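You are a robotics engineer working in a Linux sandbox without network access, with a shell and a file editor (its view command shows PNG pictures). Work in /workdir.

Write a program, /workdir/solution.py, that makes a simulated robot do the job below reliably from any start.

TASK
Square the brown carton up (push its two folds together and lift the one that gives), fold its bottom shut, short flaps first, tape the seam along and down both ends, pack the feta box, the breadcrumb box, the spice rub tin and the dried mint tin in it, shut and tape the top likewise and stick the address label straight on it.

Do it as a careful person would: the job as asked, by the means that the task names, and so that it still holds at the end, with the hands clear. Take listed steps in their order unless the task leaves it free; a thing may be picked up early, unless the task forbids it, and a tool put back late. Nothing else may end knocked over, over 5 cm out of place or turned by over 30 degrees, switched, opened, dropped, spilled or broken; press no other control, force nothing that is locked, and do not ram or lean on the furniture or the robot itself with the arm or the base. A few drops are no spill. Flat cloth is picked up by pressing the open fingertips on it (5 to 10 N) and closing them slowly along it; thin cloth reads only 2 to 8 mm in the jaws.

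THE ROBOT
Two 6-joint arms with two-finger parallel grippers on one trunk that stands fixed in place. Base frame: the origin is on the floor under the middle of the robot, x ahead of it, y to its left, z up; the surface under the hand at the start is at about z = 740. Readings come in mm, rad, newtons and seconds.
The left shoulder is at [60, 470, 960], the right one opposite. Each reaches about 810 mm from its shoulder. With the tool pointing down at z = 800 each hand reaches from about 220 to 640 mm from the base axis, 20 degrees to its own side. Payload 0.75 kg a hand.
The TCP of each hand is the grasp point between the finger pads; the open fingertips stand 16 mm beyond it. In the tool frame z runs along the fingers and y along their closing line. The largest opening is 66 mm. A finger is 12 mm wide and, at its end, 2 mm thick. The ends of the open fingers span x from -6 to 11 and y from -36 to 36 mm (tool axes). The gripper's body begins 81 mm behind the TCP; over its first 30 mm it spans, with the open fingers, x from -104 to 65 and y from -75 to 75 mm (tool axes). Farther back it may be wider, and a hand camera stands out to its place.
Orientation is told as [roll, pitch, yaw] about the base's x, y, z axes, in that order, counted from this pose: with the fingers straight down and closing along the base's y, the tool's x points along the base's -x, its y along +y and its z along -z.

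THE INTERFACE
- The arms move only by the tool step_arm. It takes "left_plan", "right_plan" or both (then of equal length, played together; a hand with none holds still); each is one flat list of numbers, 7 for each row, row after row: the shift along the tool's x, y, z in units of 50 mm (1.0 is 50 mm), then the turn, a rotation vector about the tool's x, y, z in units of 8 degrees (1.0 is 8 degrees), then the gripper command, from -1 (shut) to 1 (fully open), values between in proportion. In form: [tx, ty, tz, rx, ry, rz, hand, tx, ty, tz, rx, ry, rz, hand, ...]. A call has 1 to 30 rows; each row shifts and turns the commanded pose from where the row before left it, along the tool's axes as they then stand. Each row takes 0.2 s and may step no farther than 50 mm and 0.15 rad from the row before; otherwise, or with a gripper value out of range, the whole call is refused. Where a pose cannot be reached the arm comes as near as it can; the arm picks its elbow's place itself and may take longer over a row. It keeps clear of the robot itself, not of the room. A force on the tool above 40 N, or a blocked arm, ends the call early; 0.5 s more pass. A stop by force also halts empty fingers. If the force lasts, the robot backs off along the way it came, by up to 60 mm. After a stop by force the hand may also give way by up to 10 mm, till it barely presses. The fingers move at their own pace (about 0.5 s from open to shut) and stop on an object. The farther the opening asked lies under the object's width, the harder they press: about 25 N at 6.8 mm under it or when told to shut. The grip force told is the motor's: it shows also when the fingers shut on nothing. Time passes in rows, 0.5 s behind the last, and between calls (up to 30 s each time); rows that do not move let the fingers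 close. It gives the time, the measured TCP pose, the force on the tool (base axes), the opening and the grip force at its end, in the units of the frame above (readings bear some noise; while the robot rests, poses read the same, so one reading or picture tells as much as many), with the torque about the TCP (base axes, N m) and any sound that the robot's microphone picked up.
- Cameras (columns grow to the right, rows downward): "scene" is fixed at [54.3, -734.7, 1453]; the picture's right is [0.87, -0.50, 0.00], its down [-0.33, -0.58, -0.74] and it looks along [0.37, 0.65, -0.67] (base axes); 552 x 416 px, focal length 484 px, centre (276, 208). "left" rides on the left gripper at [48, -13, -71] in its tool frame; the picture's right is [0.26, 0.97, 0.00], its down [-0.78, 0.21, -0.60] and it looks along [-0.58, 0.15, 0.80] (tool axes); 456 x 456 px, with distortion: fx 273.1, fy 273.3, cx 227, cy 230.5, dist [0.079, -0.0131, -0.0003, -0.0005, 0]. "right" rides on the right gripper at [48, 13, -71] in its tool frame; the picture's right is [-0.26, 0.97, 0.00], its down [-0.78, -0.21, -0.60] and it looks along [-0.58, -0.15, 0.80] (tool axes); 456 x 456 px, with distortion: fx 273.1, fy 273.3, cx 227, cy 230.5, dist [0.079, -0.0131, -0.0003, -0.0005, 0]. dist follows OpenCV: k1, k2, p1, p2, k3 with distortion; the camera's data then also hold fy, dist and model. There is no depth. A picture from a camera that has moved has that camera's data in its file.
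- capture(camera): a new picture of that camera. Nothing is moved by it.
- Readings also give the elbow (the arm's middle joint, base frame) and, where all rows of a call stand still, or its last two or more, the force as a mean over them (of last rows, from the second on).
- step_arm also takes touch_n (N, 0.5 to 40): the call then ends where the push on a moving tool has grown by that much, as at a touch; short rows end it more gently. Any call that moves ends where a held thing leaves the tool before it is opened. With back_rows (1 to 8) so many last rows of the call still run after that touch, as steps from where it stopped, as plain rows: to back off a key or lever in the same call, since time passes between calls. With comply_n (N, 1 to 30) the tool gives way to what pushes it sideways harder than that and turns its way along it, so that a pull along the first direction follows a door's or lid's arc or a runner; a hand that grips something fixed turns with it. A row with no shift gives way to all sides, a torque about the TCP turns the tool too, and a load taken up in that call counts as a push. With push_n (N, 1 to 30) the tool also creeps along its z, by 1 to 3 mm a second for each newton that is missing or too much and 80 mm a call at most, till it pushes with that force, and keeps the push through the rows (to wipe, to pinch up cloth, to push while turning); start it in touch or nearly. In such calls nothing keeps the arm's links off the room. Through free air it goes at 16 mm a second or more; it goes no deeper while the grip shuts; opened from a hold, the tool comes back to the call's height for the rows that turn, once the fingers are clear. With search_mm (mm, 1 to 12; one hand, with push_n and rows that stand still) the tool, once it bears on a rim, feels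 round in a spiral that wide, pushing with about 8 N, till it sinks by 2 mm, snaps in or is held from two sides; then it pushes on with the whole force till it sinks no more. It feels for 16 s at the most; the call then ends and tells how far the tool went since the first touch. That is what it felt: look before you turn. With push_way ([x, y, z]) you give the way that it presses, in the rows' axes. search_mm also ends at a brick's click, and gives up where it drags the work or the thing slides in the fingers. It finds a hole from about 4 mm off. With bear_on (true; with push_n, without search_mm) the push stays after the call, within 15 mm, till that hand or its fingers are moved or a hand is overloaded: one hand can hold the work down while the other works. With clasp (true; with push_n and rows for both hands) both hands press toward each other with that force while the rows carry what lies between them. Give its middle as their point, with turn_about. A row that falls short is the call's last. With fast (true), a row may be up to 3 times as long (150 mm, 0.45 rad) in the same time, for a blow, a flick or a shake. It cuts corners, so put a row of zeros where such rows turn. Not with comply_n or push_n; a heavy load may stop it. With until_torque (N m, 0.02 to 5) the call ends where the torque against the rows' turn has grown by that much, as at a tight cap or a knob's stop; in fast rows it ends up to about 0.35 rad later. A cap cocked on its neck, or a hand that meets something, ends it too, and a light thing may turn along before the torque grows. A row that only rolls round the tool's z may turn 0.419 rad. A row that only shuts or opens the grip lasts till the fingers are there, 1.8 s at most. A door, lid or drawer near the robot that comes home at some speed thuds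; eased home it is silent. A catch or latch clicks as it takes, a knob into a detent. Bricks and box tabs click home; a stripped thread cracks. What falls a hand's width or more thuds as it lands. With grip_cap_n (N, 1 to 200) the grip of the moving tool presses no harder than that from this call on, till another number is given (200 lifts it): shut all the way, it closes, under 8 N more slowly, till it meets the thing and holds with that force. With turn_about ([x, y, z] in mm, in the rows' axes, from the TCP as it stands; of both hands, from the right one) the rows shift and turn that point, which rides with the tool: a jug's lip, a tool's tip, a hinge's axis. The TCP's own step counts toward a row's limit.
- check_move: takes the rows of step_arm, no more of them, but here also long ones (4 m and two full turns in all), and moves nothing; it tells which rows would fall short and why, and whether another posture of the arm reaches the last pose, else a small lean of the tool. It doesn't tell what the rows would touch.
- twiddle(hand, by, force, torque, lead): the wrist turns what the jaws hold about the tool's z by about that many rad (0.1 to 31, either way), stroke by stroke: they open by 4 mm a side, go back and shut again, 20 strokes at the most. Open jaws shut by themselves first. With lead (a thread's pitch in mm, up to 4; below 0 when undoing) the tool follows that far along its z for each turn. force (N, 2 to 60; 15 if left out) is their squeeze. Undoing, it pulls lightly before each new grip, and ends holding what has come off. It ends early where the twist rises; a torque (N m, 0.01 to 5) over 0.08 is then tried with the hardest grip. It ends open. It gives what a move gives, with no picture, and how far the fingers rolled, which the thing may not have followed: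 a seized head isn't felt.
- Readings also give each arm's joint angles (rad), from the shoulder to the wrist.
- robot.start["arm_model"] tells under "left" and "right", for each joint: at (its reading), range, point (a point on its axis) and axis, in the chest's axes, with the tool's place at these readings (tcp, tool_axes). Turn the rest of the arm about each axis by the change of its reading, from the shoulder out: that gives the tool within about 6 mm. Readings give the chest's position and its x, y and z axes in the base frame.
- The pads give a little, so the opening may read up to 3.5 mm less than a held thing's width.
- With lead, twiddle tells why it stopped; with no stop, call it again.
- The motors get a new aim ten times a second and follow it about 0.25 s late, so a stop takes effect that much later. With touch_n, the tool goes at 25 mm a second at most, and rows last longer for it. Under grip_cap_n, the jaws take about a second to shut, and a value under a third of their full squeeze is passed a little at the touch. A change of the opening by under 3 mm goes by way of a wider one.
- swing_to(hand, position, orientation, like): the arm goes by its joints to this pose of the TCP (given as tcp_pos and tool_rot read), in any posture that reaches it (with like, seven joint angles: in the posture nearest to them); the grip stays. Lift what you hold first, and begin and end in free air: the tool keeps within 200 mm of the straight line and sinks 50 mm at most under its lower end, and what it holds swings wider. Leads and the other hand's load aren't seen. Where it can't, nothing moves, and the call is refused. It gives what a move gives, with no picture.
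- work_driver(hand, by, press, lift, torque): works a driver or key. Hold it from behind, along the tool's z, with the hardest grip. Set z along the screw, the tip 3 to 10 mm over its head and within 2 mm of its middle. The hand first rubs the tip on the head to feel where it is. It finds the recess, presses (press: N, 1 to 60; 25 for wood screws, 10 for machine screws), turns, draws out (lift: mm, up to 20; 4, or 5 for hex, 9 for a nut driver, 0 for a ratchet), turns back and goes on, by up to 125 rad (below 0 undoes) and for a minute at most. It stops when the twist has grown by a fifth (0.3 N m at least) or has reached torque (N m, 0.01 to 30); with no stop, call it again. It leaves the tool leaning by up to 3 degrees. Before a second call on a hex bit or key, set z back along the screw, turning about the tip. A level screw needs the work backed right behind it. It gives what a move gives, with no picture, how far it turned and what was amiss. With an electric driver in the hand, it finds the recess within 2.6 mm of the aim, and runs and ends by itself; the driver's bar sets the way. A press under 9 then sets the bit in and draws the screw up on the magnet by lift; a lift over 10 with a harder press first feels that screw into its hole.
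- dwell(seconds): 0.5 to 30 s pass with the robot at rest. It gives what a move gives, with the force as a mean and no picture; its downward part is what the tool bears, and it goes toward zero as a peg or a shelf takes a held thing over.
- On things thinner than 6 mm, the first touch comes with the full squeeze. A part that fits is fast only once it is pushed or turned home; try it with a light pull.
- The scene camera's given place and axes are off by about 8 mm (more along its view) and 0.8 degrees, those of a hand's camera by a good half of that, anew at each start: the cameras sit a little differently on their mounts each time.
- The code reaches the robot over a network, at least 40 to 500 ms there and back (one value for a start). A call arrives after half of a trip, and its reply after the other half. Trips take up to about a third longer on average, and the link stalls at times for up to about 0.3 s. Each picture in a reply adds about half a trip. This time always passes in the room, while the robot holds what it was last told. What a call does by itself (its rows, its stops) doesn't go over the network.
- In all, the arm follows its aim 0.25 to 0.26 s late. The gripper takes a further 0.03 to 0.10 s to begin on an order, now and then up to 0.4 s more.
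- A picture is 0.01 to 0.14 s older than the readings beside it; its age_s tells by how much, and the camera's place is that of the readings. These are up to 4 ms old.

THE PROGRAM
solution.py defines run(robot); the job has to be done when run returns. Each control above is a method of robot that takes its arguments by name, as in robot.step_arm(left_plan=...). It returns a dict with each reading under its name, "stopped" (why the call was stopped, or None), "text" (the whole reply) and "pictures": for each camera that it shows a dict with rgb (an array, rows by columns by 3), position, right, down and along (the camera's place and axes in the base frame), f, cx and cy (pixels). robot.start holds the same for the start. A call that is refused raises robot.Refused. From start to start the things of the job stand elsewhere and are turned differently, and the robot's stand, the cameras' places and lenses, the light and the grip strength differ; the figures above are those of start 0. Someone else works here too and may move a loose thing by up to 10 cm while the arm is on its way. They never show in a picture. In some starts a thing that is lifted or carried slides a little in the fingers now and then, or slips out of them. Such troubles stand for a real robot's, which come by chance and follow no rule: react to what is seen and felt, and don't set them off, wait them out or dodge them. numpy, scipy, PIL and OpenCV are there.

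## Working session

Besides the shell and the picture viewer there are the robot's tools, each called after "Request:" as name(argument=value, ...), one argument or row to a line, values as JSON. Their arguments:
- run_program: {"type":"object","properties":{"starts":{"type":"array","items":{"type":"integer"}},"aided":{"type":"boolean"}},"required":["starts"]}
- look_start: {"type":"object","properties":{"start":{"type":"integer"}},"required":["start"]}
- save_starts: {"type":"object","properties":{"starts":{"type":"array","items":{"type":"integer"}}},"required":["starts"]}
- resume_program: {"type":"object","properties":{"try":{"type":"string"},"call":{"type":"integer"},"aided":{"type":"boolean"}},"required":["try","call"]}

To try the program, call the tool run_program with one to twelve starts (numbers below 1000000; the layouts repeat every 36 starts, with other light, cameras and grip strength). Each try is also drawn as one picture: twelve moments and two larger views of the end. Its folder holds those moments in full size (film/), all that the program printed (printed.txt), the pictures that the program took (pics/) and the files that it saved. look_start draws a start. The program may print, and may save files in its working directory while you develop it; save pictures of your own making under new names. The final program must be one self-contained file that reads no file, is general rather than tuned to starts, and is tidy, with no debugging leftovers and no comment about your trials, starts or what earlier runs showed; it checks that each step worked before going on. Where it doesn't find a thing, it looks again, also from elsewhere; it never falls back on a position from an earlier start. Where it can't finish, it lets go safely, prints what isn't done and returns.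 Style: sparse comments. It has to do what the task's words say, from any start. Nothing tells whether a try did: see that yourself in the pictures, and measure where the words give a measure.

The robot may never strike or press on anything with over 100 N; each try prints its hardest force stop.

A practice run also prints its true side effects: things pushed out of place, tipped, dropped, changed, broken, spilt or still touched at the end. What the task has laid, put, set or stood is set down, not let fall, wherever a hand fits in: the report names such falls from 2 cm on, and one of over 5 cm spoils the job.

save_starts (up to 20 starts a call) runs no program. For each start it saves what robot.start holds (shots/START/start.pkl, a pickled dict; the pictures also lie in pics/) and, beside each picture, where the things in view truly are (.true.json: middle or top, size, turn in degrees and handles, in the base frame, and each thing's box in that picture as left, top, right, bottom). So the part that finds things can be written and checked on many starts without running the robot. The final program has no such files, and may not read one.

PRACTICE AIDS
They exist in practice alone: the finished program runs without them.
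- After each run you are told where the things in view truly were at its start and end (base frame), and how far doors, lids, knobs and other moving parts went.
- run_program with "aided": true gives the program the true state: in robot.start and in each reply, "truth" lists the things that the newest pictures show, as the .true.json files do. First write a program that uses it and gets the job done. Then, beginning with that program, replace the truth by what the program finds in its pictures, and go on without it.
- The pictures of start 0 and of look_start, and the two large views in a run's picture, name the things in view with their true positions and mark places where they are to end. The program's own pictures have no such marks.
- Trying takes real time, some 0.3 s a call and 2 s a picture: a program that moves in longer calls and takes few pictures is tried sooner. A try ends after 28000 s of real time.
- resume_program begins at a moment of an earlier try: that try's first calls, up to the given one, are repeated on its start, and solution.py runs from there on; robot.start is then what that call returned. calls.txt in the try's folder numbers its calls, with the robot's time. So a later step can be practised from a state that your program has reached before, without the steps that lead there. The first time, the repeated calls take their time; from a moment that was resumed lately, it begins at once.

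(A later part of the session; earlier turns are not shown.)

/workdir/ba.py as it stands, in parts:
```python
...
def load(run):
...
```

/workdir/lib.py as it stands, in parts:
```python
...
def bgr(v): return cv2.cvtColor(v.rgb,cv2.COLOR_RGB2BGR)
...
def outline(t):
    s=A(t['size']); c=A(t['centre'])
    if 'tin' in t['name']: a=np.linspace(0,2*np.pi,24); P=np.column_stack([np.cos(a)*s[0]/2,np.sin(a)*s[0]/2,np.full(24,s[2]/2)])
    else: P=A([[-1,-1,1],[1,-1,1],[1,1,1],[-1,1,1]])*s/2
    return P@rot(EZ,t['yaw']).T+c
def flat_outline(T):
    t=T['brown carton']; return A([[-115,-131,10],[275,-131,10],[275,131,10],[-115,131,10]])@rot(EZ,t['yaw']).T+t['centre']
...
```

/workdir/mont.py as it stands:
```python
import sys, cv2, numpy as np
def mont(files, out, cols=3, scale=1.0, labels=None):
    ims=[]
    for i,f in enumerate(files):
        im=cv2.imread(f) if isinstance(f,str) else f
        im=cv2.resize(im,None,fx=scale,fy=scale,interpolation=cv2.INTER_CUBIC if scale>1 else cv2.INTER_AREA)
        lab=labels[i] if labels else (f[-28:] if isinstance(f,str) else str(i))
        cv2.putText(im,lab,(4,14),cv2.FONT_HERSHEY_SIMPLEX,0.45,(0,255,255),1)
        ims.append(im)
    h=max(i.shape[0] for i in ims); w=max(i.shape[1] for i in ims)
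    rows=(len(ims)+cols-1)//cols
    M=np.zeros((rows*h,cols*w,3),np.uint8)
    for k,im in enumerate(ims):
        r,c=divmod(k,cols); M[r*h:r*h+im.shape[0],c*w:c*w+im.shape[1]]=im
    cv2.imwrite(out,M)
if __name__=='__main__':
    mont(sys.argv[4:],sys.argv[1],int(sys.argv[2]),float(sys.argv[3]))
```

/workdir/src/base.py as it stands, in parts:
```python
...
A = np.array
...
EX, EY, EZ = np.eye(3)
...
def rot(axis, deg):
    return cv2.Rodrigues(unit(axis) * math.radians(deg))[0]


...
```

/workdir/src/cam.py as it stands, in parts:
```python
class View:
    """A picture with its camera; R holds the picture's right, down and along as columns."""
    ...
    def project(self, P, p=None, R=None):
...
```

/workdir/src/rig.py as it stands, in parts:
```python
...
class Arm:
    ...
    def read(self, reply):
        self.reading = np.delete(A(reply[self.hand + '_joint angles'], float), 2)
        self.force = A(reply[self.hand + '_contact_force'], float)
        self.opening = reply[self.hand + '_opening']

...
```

View /workdir/v/a.png

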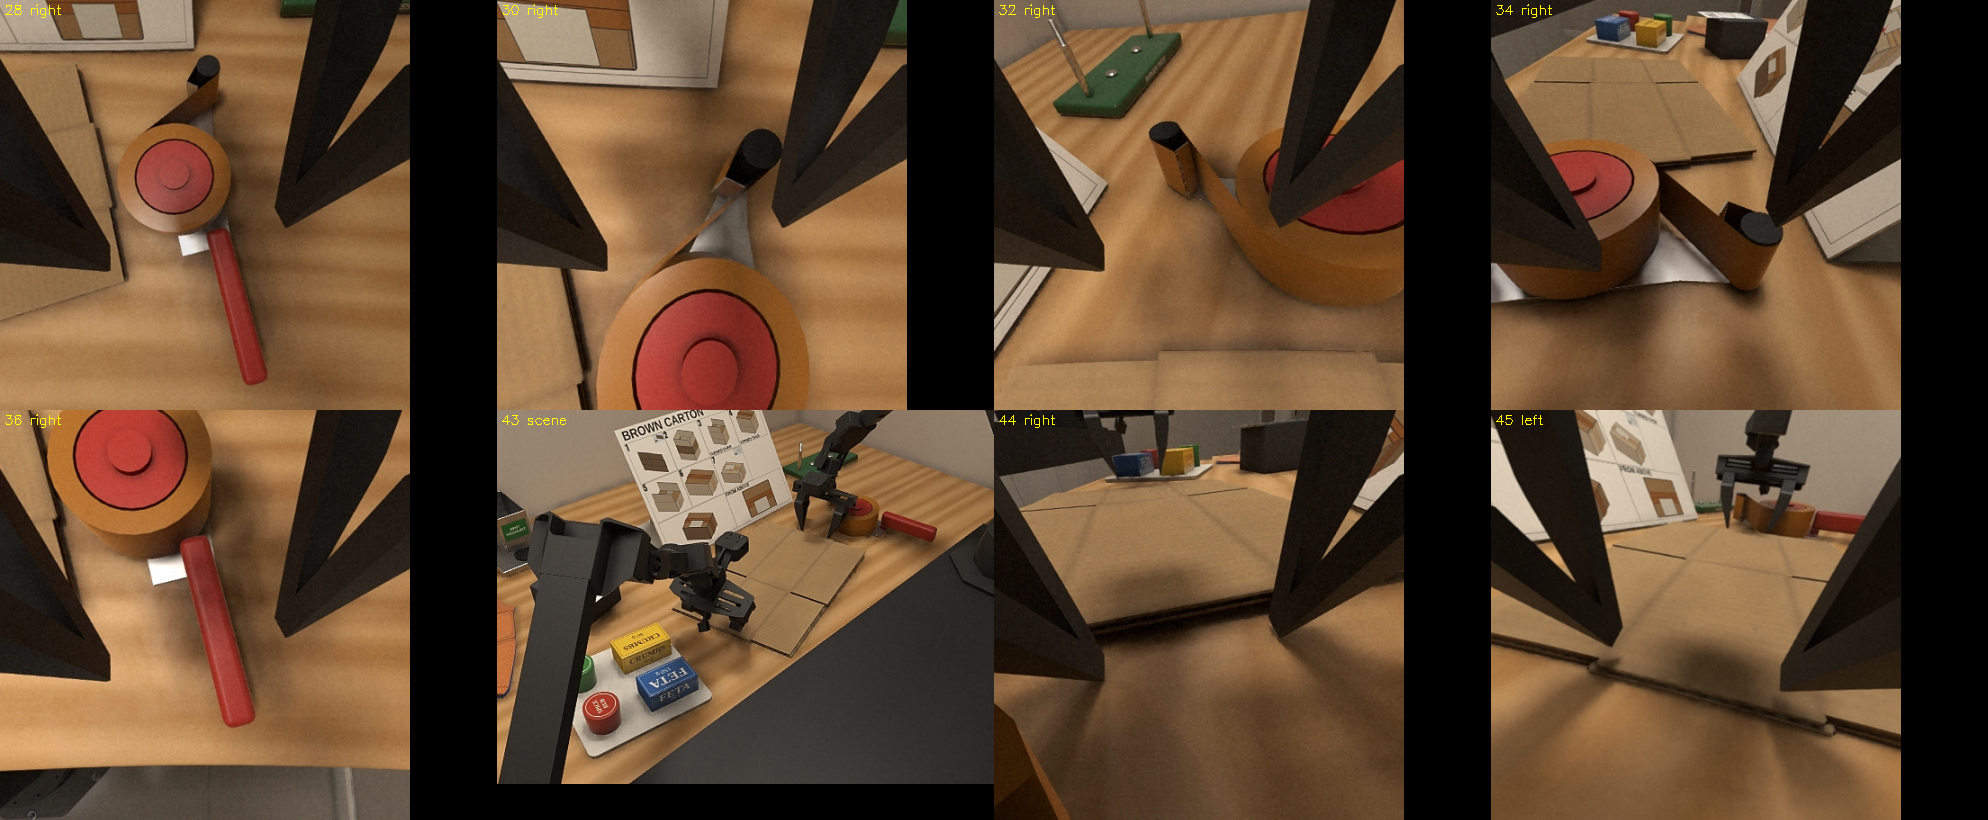

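```bash
cd /workdir; cat > plans.py <<'E'
exec(open('lib.py').read())
import json
def start_truth(i):
    T={}
    for c in ['scene','left','right']:
        for t in json.load(open(f'/workdir/shots/{i}/pics/000_{c}.true.json'))['things']: T[t['name']]=t
    if 'brown carton' not in T:
        t=T.get('brown carton inside'); R=rot(EZ,t['yaw']); T['brown carton']=dict(centre=list((A(t['top'])+R@[0,44.5,-81]).round()),yaw=t['yaw'])
    if 'goods board' not in T:
        t=T['spice rub tin']; T['goods board']=dict(centre=list(A(t['centre'])+rot(EZ,t['yaw'])@[-48,-62,-23]),yaw=t['yaw'],size=[200,210,8],name='b')
    return T
if __name__=='__main__':
  ims=[]; out={}
  for i in range(36):
    s=pickle.load(open(f'shots/{i}/start.pkl','rb')); v=View(s['pictures']['scene']); T=start_truth(i); k=4.
    ys=np.arange(450,-800,-k); xs=np.arange(800,180,-k); Y,X=np.meshgrid(ys,xs)
    im=cv2.remap(bgr(v),v.project(np.dstack([X,Y,np.full(X.shape,745.)])).astype(np.float32),None,1)
    px=lambda P:np.column_stack([(450-A(P)[:,1])/k,(800-A(P)[:,0])/k]).astype(np.int32)
    for n in ('goods board','address label'): cv2.polylines(im,[px(outline(T[n]))],True,(0,255,0))
    cv2.polylines(im,[px(flat_outline(T))],True,(0,255,0)); ims.append(im)
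    t=T['brown carton']; R=rot(EZ,t['yaw']); c=A(t['centre']); loc=lambda P:(A(P)-c)@R
    g=np.vstack([outline(T[n]) for n in ('feta box','breadcrumb box','spice rub tin','dried mint tin')]); l=loc(g); b=outline(T['goods board'])
    f=[t for n,t in T.items() if 'bottom flap' in n]
    print(i,'left',(c+R@[-115,0,0])[:2].round(),'right',(c+R@[275,0,0])[:2].round(),'yaw',t['yaw']+90,'board y',b[:,1].min().round(),'goods y',g[:,1].min().round(),'gap',(-115-l[:,0].max()).round(),'label',T['address label']['centre'][:2],'bottom side',np.sign(loc(f[0]['centre'])[1]) if f else None, T.get('red tape gun',{}).get('centre',''),T.get('carton leaflet',{}).get('centre',''),T.get('carton leaflet',{}).get('size',''))
  mont(ims,'v/a.png',6,1)
E
python3 plans.py
```

```text
0 left [ 494. -102.] right [ 311. -447.] yaw -28.0 board y -6.0 goods y 22.0 gap 15.0 label [571.0, 67.0] bottom side -1.0   
1 left [371. -33.] right [ 479. -408.] yaw 16.0 board y 56.0 goods y 72.0 gap 82.0 label [597.0, 118.0] bottom side -1.0   
2 left [ 455. -108.] right [ 441. -498.] yaw -2.0 board y -64.0 goods y -47.0 gap 60.0 label [581.0, -40.0] bottom side -1.0   
3 left [517. -73.] right [ 293. -392.] yaw -35.0 board y 73.0 goods y 93.0 gap 28.0 label [591.0, 68.0] bottom side -1.0   
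4 left [423.  31.] right [ 457. -358.] yaw 5.0 board y 89.0 goods y 123.0 gap 92.0 label [593.0, 173.0] bottom side -1.0   
5 left [487.  -7.] right [ 413. -390.] yaw -11.0 board y 105.0 goods y 133.0 gap 101.0 label [580.0, 163.0] bottom side -1.0   
6 left [350. -96.] right [ 539. -438.] yaw 29.0 board y 87.0 goods y 116.0 gap 136.0 label [587.0, 88.0] bottom side -1.0   
7 left [422.  55.] right [ 422. -335.] yaw 0.0 board y 201.0 goods y 227.0 gap 172.0 label [581.0, 160.0] bottom side -1.0   
8 left [ 526. -103.] right [ 431. -482.] yaw -14.0 board y 55.0 goods y 75.0 gap 132.0 label [570.0, 53.0] bottom side -1.0   
9 left [382. -98.] right [ 477. -477.] yaw 14.0 board y -56.0 goods y -27.0 gap 82.0 label [587.0, 13.0] bottom side -1.0   
10 left [383. -12.] right [ 510. -381.] yaw 19.0 board y 51.0 goods y 78.0 gap 68.0 label [572.0, 143.0] bottom side -1.0   
11 left [ 269. -205.] right [ 658. -232.] yaw 86.0 board y -46.0 goods y -18.0 gap -181.0 label [576.0, 25.0] bottom side -1.0  [758.0, -290.0, 873.0] [420.0, 193.0, 265.0]
12 left [527. -27.] right [ 338. -369.] yaw -29.0 board y 154.0 goods y 181.0 gap 66.0 label [579.0, 149.0] bottom side -1.0   
13 left [445. -43.] right [ 553. -418.] yaw 16.0 board y 62.0 goods y 78.0 gap 109.0 label [637.0, 98.0] bottom side -1.0   
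14 left [416. -18.] right [ 335. -399.] yaw -12.0 board y 39.0 goods y 69.0 gap 63.0 label [588.0, 146.0] bottom side -1.0   
15 left [ 464. -111.] right [ 457. -501.] yaw -1.0 board y -46.0 goods y -17.0 gap 93.0 label [577.0, 53.0] bottom side -1.0 [437.0, -586.0, 769.0]  
16 left [435. -55.] right [ 394. -442.] yaw -6.0 board y -32.0 goods y -16.0 gap 22.0 label [573.0, 103.0] bottom side -1.0   
17 left [531. -44.] right [ 391. -408.] yaw -21.0 board y 75.0 goods y 102.0 gap 84.0 label [642.0, 87.0] bottom side -1.0   
18 left [ 409. -181.] right [ 395. -571.] yaw -2.0 board y 20.0 goods y 39.0 gap 217.0 label [565.0, -17.0] bottom side -1.0   
19 left [ 430. -119.] right [ 403. -508.] yaw -4.0 board y 28.0 goods y 46.0 gap 156.0 label [593.0, -38.0] bottom side -1.0   
20 left [468.  12.] right [ 448. -378.] yaw -3.0 board y 159.0 goods y 179.0 gap 160.0 label [588.0, 90.0] bottom side -1.0   
21 left [412. -26.] right [ 533. -397.] yaw 18.0 board y 72.0 goods y 100.0 gap 120.0 label [594.0, 78.0] bottom side -1.0   
22 left [423. -68.] right [ 497. -451.] yaw 11.0 board y 102.0 goods y 130.0 gap 202.0 label [582.0, 83.0] bottom side -1.0   
23 left [441. -87.] right [ 529. -467.] yaw 13.0 board y 64.0 goods y 93.0 gap 198.0 label [589.0, 68.0] bottom side -1.0   
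24 left [369. -26.] right [ 502. -392.] yaw 20.0 board y 37.0 goods y 71.0 gap 70.0 label [593.0, 121.0] bottom side -1.0   
25 left [460. -48.] right [ 460. -438.] yaw 0.0 board y 85.0 goods y 102.0 gap 150.0 label [581.0, 60.0] bottom side -1.0   
26 left [ 406. -195.] right [ 413. -585.] yaw 1.0 board y -79.0 goods y 44.0 gap 239.0 label [581.0, -40.0] bottom side -1.0   
27 left [476.  13.] right [ 368. -362.] yaw -16.0 board y 117.0 goods y 145.0 gap 87.0 label [579.0, 158.0] bottom side -1.0   
28 left [431. -19.] right [ 526. -398.] yaw 14.0 board y 29.0 goods y 49.0 gap 77.0 label [575.0, 147.0] bottom side -1.0   
29 left [ 437. -146.] right [ 518. -527.] yaw 12.0 board y -93.0 goods y -64.0 gap 74.0 label [591.0, -29.0] bottom side -1.0   
30 left [486. -38.] right [ 378. -413.] yaw -16.0 board y 13.0 goods y 42.0 gap 46.0 label [617.0, 82.0] bottom side -1.0   
31 left [349. -78.] right [ 526. -425.] yaw 27.0 board y 113.0 goods y 134.0 gap 156.0 label [562.0, 28.0] bottom side -1.0   
32 left [455.  33.] right [ 482. -356.] yaw 4.0 board y 174.0 goods y 188.0 gap 157.0 label [577.0, 163.0] bottom side -1.0   
33 left [373.  24.] right [ 544. -326.] yaw 26.0 board y 102.0 goods y 118.0 gap 47.0 label [588.0, 173.0] bottom side -1.0   
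34 left [435. -25.] right [ 347. -405.] yaw -13.0 board y 2.0 goods y 29.0 gap 20.0 label [573.0, 33.0] bottom side -1.0   
35 left [420. -76.] right [ 413. -466.] yaw -1.0 board y -118.0 goods y 5.0 gap 79.0 label [539.0, 48.0] bottom side -1.0   
```

View /workdir/v/a.png

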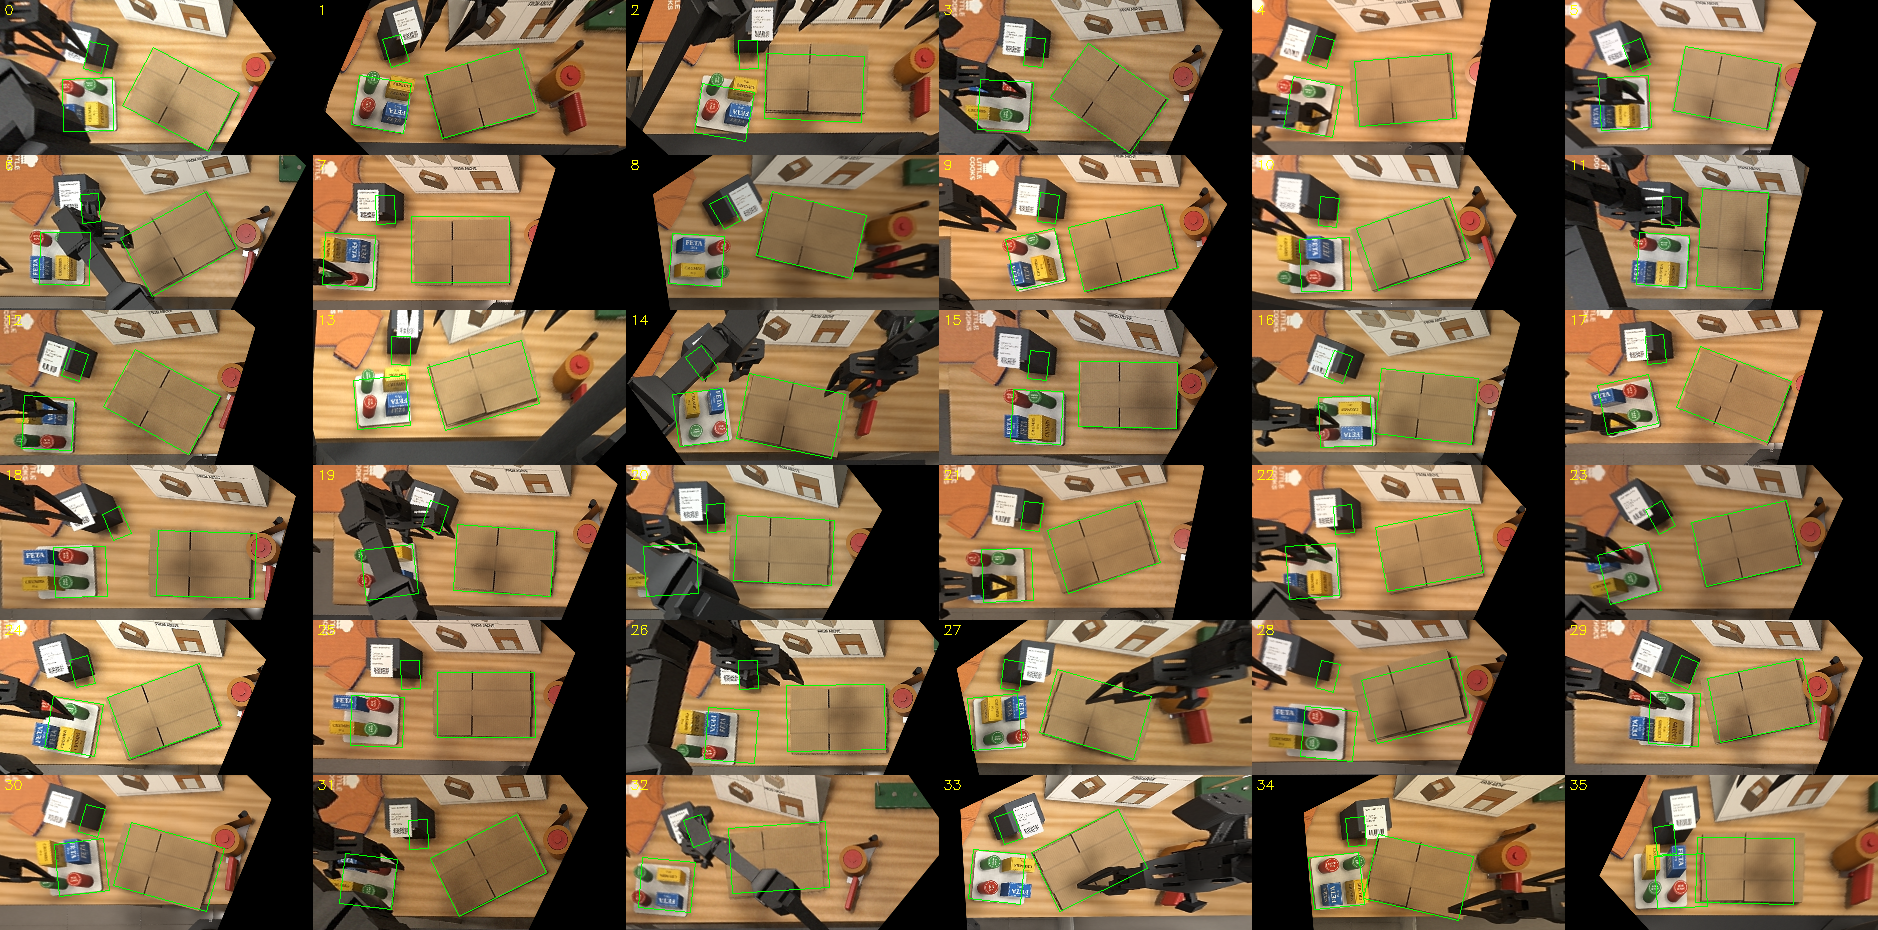

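```bash
cd /workdir && ls && cat mk.sh && wc -l src/*.py && cat src/base.py src/cam.py
```

```text
__pycache__
ba.py
calib0.py
calib1.py
calib2.py
calib3.py
chk004.py
chkcal.py
exp1.py
exp2.py
exp3.py
exp4.py
lib.py
mk.sh
mont.py
pickviews.py
pics
plans.py
plot.py
runs
servo1.py
servo2.py
shots
solution.py
src
start0
v
#!/bin/bash
cd /workdir; cat $(for f in base cam rig calib see job; do [ -f src/$f.py ] && echo src/$f.py; done) src/dev.py $1 > solution.py; python3 -m py_compile solution.py
   95 src/base.py
  160 src/calib.py
   31 src/cam.py
   42 src/dev.py
  196 src/rig.py
  524 total
import math
import numpy as np
import cv2
from scipy.spatial.transform import Rotation as Rot
from scipy.optimize import least_squares

A = np.array
TABLE = 740.0
DOWN = np.diag([-1.0, 1.0, -1.0])
EX, EY, EZ = np.eye(3)
SIDE = {'left': -1.0, 'right': 1.0}
Q_LO = A([-3.054, -1.815, 0.2, -3.054, -1.832, -3.054])
Q_HI = A([3.054, 1.221, 3.106, 3.054, 2.199, 3.054])
UPPER, BEND, FORE, HAND = math.hypot(300, 60), math.atan2(60, 300), 300.0, 199.8


def unit(v):
    v = np.asarray(v, float)
    return v / (np.linalg.norm(v) + 1e-12)


def rot(axis, deg):
    return cv2.Rodrigues(unit(axis) * math.radians(deg))[0]


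def rotvec(R):
    return Rot.from_matrix(R).as_rotvec()


def from_rotvec(v):
    return cv2.Rodrigues(np.asarray(v, float))[0]


def tool_axes(z, y=None, x=None):
    z = unit(z)
    if y is None:
        y = np.cross(z, x)
    y = unit(np.asarray(y, float) - z * np.dot(y, z))
    return np.column_stack([np.cross(y, z), y, z])


def _ry(a):
    c, s = math.cos(a), math.sin(a)
    return A([[c, 0, s], [0, 1, 0], [-s, 0, c]])


def _rz(a):
    c, s = math.cos(a), math.sin(a)
    return A([[c, -s, 0], [s, c, 0], [0, 0, 1]])


def shoulder(hand):
    return A([60.0, -470.0 * SIDE[hand], 960.0])


def chain(hand, q):
    """TCP, tool axes, joint points and joint axes."""
    s, S = SIDE[hand], shoulder(hand)
    R1 = _rz(s * q[0])
    E = S + R1 @ _ry(q[1] + BEND) @ EZ * UPPER
    R3 = R1 @ _ry(q[1] + q[2])
    W = E + R3[:, 2] * FORE
    R4 = R3 @ _rz(s * q[3])
    R5 = R4 @ _ry(q[4])
    R = R5 @ _rz(s * q[5])
    axes = A([s * EZ, R1[:, 1], R1[:, 1], s * R3[:, 2], R4[:, 1], s * R5[:, 2]])
    return W + R[:, 2] * HAND, R, A([S, S, E, W, W, W]), axes


def postures(hand, p, R):
    """All joint sets for a pose, whatever the limits."""
    s = SIDE[hand]
    w = p - R[:, 2] * HAND - shoulder(hand)
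    d = np.linalg.norm(w)
    c = (d * d - UPPER ** 2 - FORE ** 2) / (2 * UPPER * FORE)
    if abs(c) > 1:
        return []
    e = math.acos(c)
    head = math.atan2(w[1], w[0])
    q1 = math.atan2(math.hypot(w[0], w[1]), w[2]) - math.atan2(FORE * math.sin(e), UPPER + FORE * c) - BEND
    M = (_rz(head) @ _ry(q1 + e + BEND)).T @ R
    b = math.acos(max(-1.0, min(1.0, M[2, 2])))
    return [A([s * head, q1, e + BEND, s * math.atan2(k * M[1, 2], k * M[0, 2]), k * b,
               s * math.atan2(k * M[2, 1], -k * M[2, 0])]) for k in (1, -1)]


def slack(q):
    return float(min((q - Q_LO).min(), (Q_HI - q).min()))


def ik(hand, p, R, near=None):
    qs = [q for q in postures(hand, p, R) if slack(q) > 0]
    if not qs:
        return None
    return qs[0] if near is None else min(qs, key=lambda q: np.abs(q - near).sum())
class View:
    """A picture with its camera; R holds the picture's right, down and along as columns."""

    def __init__(self, pic):
        self.rgb = np.ascontiguousarray(pic['rgb'])
        self.p = A(pic['position'], float)
        u, _, vt = np.linalg.svd(np.column_stack([pic['right'], pic['down'], pic['along']]))
        self.R = u @ vt
        self.f = A([pic['f'], pic.get('fy', pic['f'])], float)
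        self.c = A([pic['cx'], pic['cy']], float)
        self.dist = A(pic.get('dist', np.zeros(5)), float)
        self.h, self.w = self.rgb.shape[:2]

    def project(self, P, p=None, R=None):
        X = (np.asarray(P, float) - (self.p if p is None else p)) @ (self.R if R is None else R)
        z = np.maximum(X[..., 2], 1.0)
        x, y = X[..., 0] / z, X[..., 1] / z
        k1, k2, p1, p2, _ = self.dist
        r2 = np.minimum(x * x + y * y, 3.0)
        k = 1 + k1 * r2 + k2 * r2 * r2
        return np.stack([x * k + 2 * p1 * x * y + p2 * (r2 + 2 * x * x),
                         y * k + p1 * (r2 + 2 * y * y) + 2 * p2 * x * y], -1) * self.f + self.c

    def rays(self, uv):
        n = (np.asarray(uv, float).reshape(-1, 2) - self.c) / self.f
        n = cv2.undistortPoints(n.reshape(-1, 1, 2), np.eye(3), self.dist).reshape(-1, 2)
        return np.column_stack([n, np.ones(len(n))]) @ self.R.T

    def on_level(self, uv, z):
        d = self.rays(uv)
        return self.p + d * ((z - self.p[2]) / np.minimum(d[:, 2], -1e-3))[:, None]
```

```bash
cd /workdir && cat src/rig.py src/dev.py && cat exp4.py lib.py
```

```text
class Failed(Exception):
    pass


# Degrees a joint trails its aim: per N m of weight, for friction, and for friction per N m.
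SAG = A([0, 0.193, 0.064, 0.575, 0.047, 0])
DRAG = A([0.15, 0.49, 0.108, 0.066, 0.197, 0.18])
DRAG_LOAD = A([0, 0.082, 0.077, 0.267, 0.2, 0])
ROW_TURN = math.radians(8)


def told_pose(reply, hand):
    return A(reply[hand + '_tcp_pos'], float), Rot.from_euler('xyz', reply[hand + '_tool_rot']).as_matrix() @ DOWN


class Arm:
    """Joint angles here are true ones: the readings plus the calibrated offsets."""

    def __init__(self, hand, reply):
        self.hand = hand
        self.offset, self.mount, self.stand = np.zeros(6), np.zeros(6), np.zeros(3)
        self.way, self.trim = np.zeros(6), np.zeros(6)
        self.grip, self.load = 1.0, None
        self.read(reply)
        self.aim = told_pose(reply, hand)
        self.goal = self.q

    def read(self, reply):
        self.reading = np.delete(A(reply[self.hand + '_joint angles'], float), 2)
        self.force = A(reply[self.hand + '_contact_force'], float)
        self.opening = reply[self.hand + '_opening']

    @property
    def q(self):
        return self.reading + self.offset

    def place(self, q):
        p, R = chain(self.hand, q)[:2]
        return p + self.stand, R

    @property
    def pose(self):
        return self.place(self.q)

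    @property
    def target(self):
        return self.place(self.goal)

    def solve(self, p, R, near=None):
        near = self.goal if near is None else near
        qs = [q for q in postures(self.hand, p - self.stand, R) if slack(q - self.offset) > 0]
        return min(qs, key=lambda q: np.abs(q - near).sum()) if qs else None

    def lead(self, q):
        p, R, P, axes = chain(self.hand, q)
        masses = [((P[1] + P[2]) / 2, 0.8, 2), ((P[2] + P[3]) / 2, 0.9, 3), (P[3] + R[:, 2] * 80, 0.9, 6)]
        if self.load is not None:
            masses.append((p + R @ self.load[1], self.load[0], 6))
        g = np.zeros(6)
        for c, m, n in masses:
            r = c - P[:n]
            g[:n] += 0.00981 * m * (r[:, 1] * axes[:n, 0] - r[:, 0] * axes[:n, 1])
        return np.radians(SAG * g + self.way * (DRAG + DRAG_LOAD * np.abs(g)))

    def row(self, q, grip):
        step = q - self.goal
        self.way = np.clip(self.way + step / 0.001, -1, 1)
        self.trim *= np.exp(-np.abs(step).max() / 0.5)
        self.goal, self.grip = q, grip
        p, R = chain(self.hand, q - self.offset + self.lead(q) + self.trim)[:2]
        p0, R0 = self.aim
        shift, turn = R0.T @ (p - p0), rotvec(R0.T @ R)
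        k = min(1.0, 49.0 / (np.linalg.norm(shift) + 1e-9), 0.147 / (np.linalg.norm(turn) + 1e-9))
        self.aim = p0 + R0 @ shift * k, R0 @ from_rotvec(turn * k)
        return [*(shift * k / 50), *(turn * k / ROW_TURN), grip]

    def line(self, points, speed=25.0, turn=6.0):
        """Rows (joints, grip) through poses (p, R) or (p, R, grip), at mm and degrees a row."""
        (p, R), q, grip, rows = self.target, self.goal, self.grip, []
        for point in points:
            p1, R1 = A(point[0], float), point[1]
            grip = point[2] if len(point) > 2 else grip
            v = rotvec(R.T @ R1)
            n = max(1, math.ceil(max(np.linalg.norm(p1 - p) / speed, math.degrees(np.linalg.norm(v)) / turn) - 1e-3))
            for t in np.arange(1, n + 1) / n:
                nxt = self.solve(p + (p1 - p) * t, R @ from_rotvec(v * t), q)
                if nxt is None or np.abs(nxt - q).max() > 0.7:
                    raise Failed(f'the {self.hand} arm cannot reach {np.round(p + (p1 - p) * t)}')
                q = nxt
                rows.append((q, grip))
            p, R = p1, R1
        return rows

    def swing(self, stations, speed=36.0, grip=None):
        """Rows that go by the joints through the given postures."""
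        q, rows = self.goal, []
        for q1 in stations:
            poses = [chain(self.hand, q + (q1 - q) * t)[:2] for t in np.linspace(0, 1, 7)]
            need = max(max(np.linalg.norm(a[0] - b[0]) / speed, np.linalg.norm(rotvec(a[1].T @ b[1])) / (speed / 290))
                       for a, b in zip(poses, poses[1:]))
            n = max(1, math.ceil(max(6 * need, np.abs(q1 - q).max() / 0.16)))
            rows += [(q + (q1 - q) * t, self.grip if grip is None else grip) for t in np.arange(1, n + 1) / n]
            q = q1
        return rows

    def camera(self, shot):
        """True place and axes of the hand camera for a shot (joint readings, told place, told axes)."""
        reading, place, axes = shot
        p0, R0 = chain(self.hand, reading)[:2]
        p, R = self.place(reading + self.offset)
        return p + R @ (R0.T @ (place - p0) + self.mount[:3]), R @ from_rotvec(self.mount[3:]) @ R0.T @ axes


class Rig:
    def __init__(self, robot):
        self.robot = robot
        self.left, self.right = Arm('left', robot.start), Arm('right', robot.start)
        self.arms = {'left': self.left, 'right': self.right}
        self.reply = robot.start

    def call(self, name, **args):
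        reply = getattr(self.robot, name)(**args)
        if 'left_tcp_pos' in reply:
            self.reply = reply
            for arm in self.arms.values():
                arm.read(reply)
        return reply

    def play(self, plans, rest=0, **options):
        """Runs {arm: rows} together; returns why it stopped, or None."""
        n = max(len(rows) for rows in plans.values()) + rest
        for start in range(0, n, 30):
            args = {}
            for arm, rows in plans.items():
                part = [rows[min(i, len(rows) - 1)] for i in range(start, min(start + 30, n))]
                args[arm.hand + '_plan'] = [float(x) for q, grip in part for x in arm.row(q, grip)]
            stopped = self.call('step_arm', **args, **options)['stopped']
            if stopped:
                for arm in plans:
                    arm.aim, arm.goal = told_pose(self.reply, arm.hand), arm.q
                return stopped
        return None

    def swing_to(self, arm, q):
        """A move through free air that also fixes where the robot's aim lies."""
        arm.way, arm.trim, arm.goal = np.sign(q - arm.goal), np.zeros(6), q
        told = q - arm.offset + arm.lead(q)
        arm.aim = p, R = chain(arm.hand, told)[:2]
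        self.call('swing_to', hand=arm.hand, position=p.tolist(), like=np.insert(told, 2, 0).tolist(),
                  orientation=Rot.from_matrix(R @ DOWN).as_euler('xyz').tolist())

    def go(self, arm, *points, speed=25.0, turn=6.0, rest=0, **options):
        return self.play({arm: arm.line(points, speed, turn)}, rest, **options)

    def settle(self, *arms, tolerance=1.2):
        """Trims the aim until the free hands stand where they should."""
        for _ in range(3):
            off = [a for a in arms if np.linalg.norm(a.pose[0] - a.target[0]) > tolerance]
            if not off:
                return
            for arm in off:
                miss = arm.goal - arm.q
                back = (miss * arm.way < 0) & (np.abs(miss) > 0.0015)
                arm.trim += np.where(back, 0.3, 1.0) * miss
                arm.way = np.where(back, np.sign(miss), arm.way)
            self.play({arm: [(arm.goal, arm.grip)] for arm in off})

    def fingers(self, arm, opening, rest=1, **options):
        return self.play({arm: [(arm.goal, grip_for(opening))]}, rest, **options)

    def look(self, arm):
        view = View(self.call('capture', camera=arm.hand)['pictures'][arm.hand])
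        view.arm, view.shot = arm, (arm.reading, view.p, view.R)
        view.p, view.R = arm.camera(view.shot)
        return view


def grip_for(opening):
    return float(np.clip(opening / 33.0 - 1, -1, 1))


def camera_frame(hand):
    s = SIDE[hand]
    right = unit([-0.26 * s, 0.97, 0])
    along = A([-0.58, -0.15 * s, 0.80])
    along = unit(along - right * (along @ right))
    return A([48.0, 13.0 * s, -71.0]), np.column_stack([right, np.cross(along, right), along])


def gaze(hand, eye, target, ahead):
    """Tool pose with the camera at eye, looking at target, the picture's bottom toward ahead."""
    place, axes = camera_frame(hand)
    along = unit(A(target, float) - A(eye, float))
    right = unit(np.cross(A(ahead, float), along))
    R = np.column_stack([right, np.cross(along, right), along]) @ axes.T
    return A(eye, float) - R @ place, R
import pickle, time, os, sys, traceback
np.set_printoptions(suppress=True, linewidth=170, precision=2)
class DevRig(Rig):
    def __init__(s, robot, resume=None):
        Rig.__init__(s, robot); s.n = 0; s.log = []; s.views = []; s.mem = {}; s.truth = {}
        s.note(robot.start)
        if resume:
            st = pickle.load(open(resume, 'rb')); s.n = st['n']; s.mem = st['mem']
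            for h in SIDE: s.arms[h].__dict__.update(st[h])
    def note(s, o):
        for t in o.get('truth') or []: s.truth[t['name']] = t
    def call(s, name, **kw):
        s.n += 1
        o = Rig.call(s, name, **kw); s.note(o)
        s.log.append((s.n, name, kw, {k: v for k, v in o.items() if k != 'pictures'}, {h: dict(a.__dict__) for h, a in s.arms.items()}))
        if o.get('stopped'): print(s.n, 'STOP', o['stopped'][:160])
        for k in o:
            if 'sound' in k or 'heard' in k: print(s.n, 'SOUND', o[k])
        return o
    def look(s, arm):
        v = Rig.look(s, arm); s.keep(v, arm.hand); return v
    def keep(s, v, cam):
        s.views.append(dict(n=s.n, cam=cam, view={k: x for k, x in v.__dict__.items() if k != 'arm'}, truth=s.log[-1][3].get('truth'), arms={h: dict(a.__dict__) for h, a in s.arms.items()}))
    def scene(s):
        v = View(s.call('capture', camera='scene')['pictures']['scene']); s.keep(v, 'scene'); return v
    def mark(s, tag):
        pickle.dump(dict(n=s.n, mem=s.mem, **{h: a.__dict__ for h, a in s.arms.items()}), open(f'ck_{tag}.pkl', 'wb')); print('MARK', tag, s.n)
    def show(s, tag='', *arms):
        for a in arms or s.arms.values():
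            p, R = a.pose; g, G = a.target
            print(s.n, tag, a.hand[0], p.round(0), 'err', (p-g).round(1), np.degrees(rotvec(R @ G.T)).round(1), 'F', a.force.round(0), 'op', a.opening)
    def angles(s, tag=''):
        T = {t['name']: t for t in s.log[-1][3].get('truth') or []}
        c = T.get('brown carton')
        print(s.n, tag, (c['centre'], c['yaw'], c['tilt']) if c else '-', ' '.join(''.join(w[:2] if i == 0 else w[0] for i, w in enumerate(n.split()[2:]))+f"={t['now']:.0f}" for n, t in sorted(T.items()) if 'now' in t))
    def save(s):
        pickle.dump(dict(log=s.log, views=s.views), open('log.pkl', 'wb'))
def run(robot):
    rig = DevRig(robot, globals().get('RESUME'))
    try: experiment(rig)
    except Exception: traceback.print_exc(file=sys.stdout, limit=-3)
    finally: rig.save()
TIP=A([-1.5,0,15.5])
def at(tip,R,off=TIP): return A(tip,float)-R@off,R
def experiment(rig):
    calibrate(rig); L,Rr=rig.left,rig.right
    for a in (L,Rr): print(np.degrees(a.offset), a.mount[:3], a.stand)
    for eye,tg,ah in (([380,-520,1020],[430,-520,770],EX),([520,-470,930],[540,-490,770],EX),([480,-380,900],[530,-480,770],[.3,-1,0]),([520,-620,900],[530,-480,770],[0,1,0]),([330,-540,950],[350,-540,770],EX)):
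        rig.play({Rr:Rr.swing([Rr.solve(*gaze('right',eye,tg,ah),PARKED)])},rest=1); rig.show('',Rr); rig.look(Rr)
    rig.play({Rr:Rr.swing([Rr.solve(A([400,-400,1000.]),DOWN,PARKED)])},rest=1); rig.scene()
    rig.mem['T']=dict(rig.truth); rig.mark('cal')
    t=rig.truth['brown carton']; u=rot(EZ,t['yaw'])@EX; c=A([*t['centre'][:2],TABLE])
    def lean(a,d): 
        z=-EZ*math.cos(math.radians(a))+d*math.sin(math.radians(a)); return tool_axes(z,x=-d)
    RL,RR=lean(25,u),lean(20,-u)
    pl=c-115*u+EZ*6; pr=c+275*u+EZ*5
    rig.play({L:L.swing([L.solve(*at(pl-12*u+EZ*90,RL),PARKED)]),Rr:Rr.swing([Rr.solve(*at(pr+12*u+EZ*90,RR),PARKED)])})
    rig.play({L:L.line([at(pl-12*u+EZ*6,RL)],15),Rr:Rr.line([at(pr+12*u+EZ*6,RR)],15)}); rig.settle(L,Rr); rig.show('down')
    rig.play({L:L.line([at(pl-12*u,RL),at(pl,RL)],6),Rr:Rr.line([at(pr+12*u,RR),at(pr,RR)],6)}); rig.show('at'); rig.scene(); rig.angles(); rig.look(Rr); rig.look(L)
    rig.mark('folds')
    H=c+115*u+EZ*3
    def arc(a,r): a=math.radians(a); return at(H+r*(u*math.cos(a)+EZ*math.sin(a)),RR)
    rig.go(Rr,arc(1,154),speed=3); rig.show('squeeze'); rig.scene(); rig.angles()
    a0=1
    for a in (10,25,45,60):
        rig.go(Rr,*[arc(x,154) for x in np.linspace(a0,a,6)[1:]],speed=10); a0=a; rig.show(a); rig.scene(); rig.angles(a)
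    rig.mark('60')
    rig.go(Rr,*[arc(x,154) for x in np.linspace(60,15,8)[1:]],speed=20); p,R=Rr.target; rig.go(Rr,(p+u*15,R),(p+u*15+EZ*150,R)); rig.scene(); rig.angles('free')
    rig.call('dwell',seconds=10); rig.scene(); rig.angles('later')
import os, pickle, sys
for f in ('base','cam','rig','calib','see','job'):
    if os.path.exists(f'/workdir/src/{f}.py'): exec(compile(open(f'/workdir/src/{f}.py').read(),f'/workdir/src/{f}.py','exec'))
from mont import mont
np.set_printoptions(suppress=True, linewidth=170, precision=2)
import glob
def rundir(run): return sorted(glob.glob(f'/workdir/runs/{run}*'))[0]
def mkarm(d):
    a=Arm.__new__(Arm); a.stand=np.zeros(3); a.__dict__.update(d); return a
def loadrun(run):
    L=pickle.load(open(rundir(run)+'/log.pkl','rb')); V=[]; last=L['log'][-1][4]
    arms={h:mkarm(last[h]) for h in SIDE}
    for e in L['views']:
        v=View.__new__(View); v.__dict__.update(e['view']); v.n=e['n']; v.cam=e['cam']; v.truth={t['name']:t for t in e['truth'] or []}; v.arms={h:mkarm(e['arms'][h]) for h in SIDE}
        for h in SIDE: v.arms[h].offset=arms[h].offset; v.arms[h].stand=arms[h].stand
        if v.cam!='scene': v.arm=arms[v.cam]; v.p,v.R=v.arm.camera(v.shot)
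        V.append(v)
    return L['log'],V,arms
def bgr(v): return cv2.cvtColor(v.rgb,cv2.COLOR_RGB2BGR)
def draw(im,v,P,col=(0,255,0),closed=True,k=1):
    P=A(P,float); Q=np.vstack([np.linspace(a,b,8) for a,b in zip(P,np.roll(P,-1,0))][:None if closed else -1])
    if (((Q-v.p)@v.R[:,2])<10).any(): return
    cv2.polylines(im,[(((v.project(Q)+.5)*k-.5)*16).astype(np.int32)],False,col,1,cv2.LINE_AA,4)
def outline(t):
    s=A(t['size']); c=A(t['centre'])
    if 'tin' in t['name']: a=np.linspace(0,2*np.pi,24); P=np.column_stack([np.cos(a)*s[0]/2,np.sin(a)*s[0]/2,np.full(24,s[2]/2)])
    else: P=A([[-1,-1,1],[1,-1,1],[1,1,1],[-1,1,1]])*s/2
    return P@rot(EZ,t['yaw']).T+c
def flat_outline(T):
    t=T['brown carton']; return A([[-115,-131,10],[275,-131,10],[275,131,10],[-115,131,10]])@rot(EZ,t['yaw']).T+t['centre']
def upright(im,v): return im if v.cam=='scene' else cv2.rotate(im,cv2.ROTATE_180)
def sheet(run,out='v/a.png',cols=4,scale=.8,ns=None):
    log,V,arms=loadrun(run); V=[v for v in V if ns is None or v.n in ns]
    mont([upright(bgr(v),v) for v in V],out,cols,scale,[f'{v.n} {v.cam}' for v in V])
```

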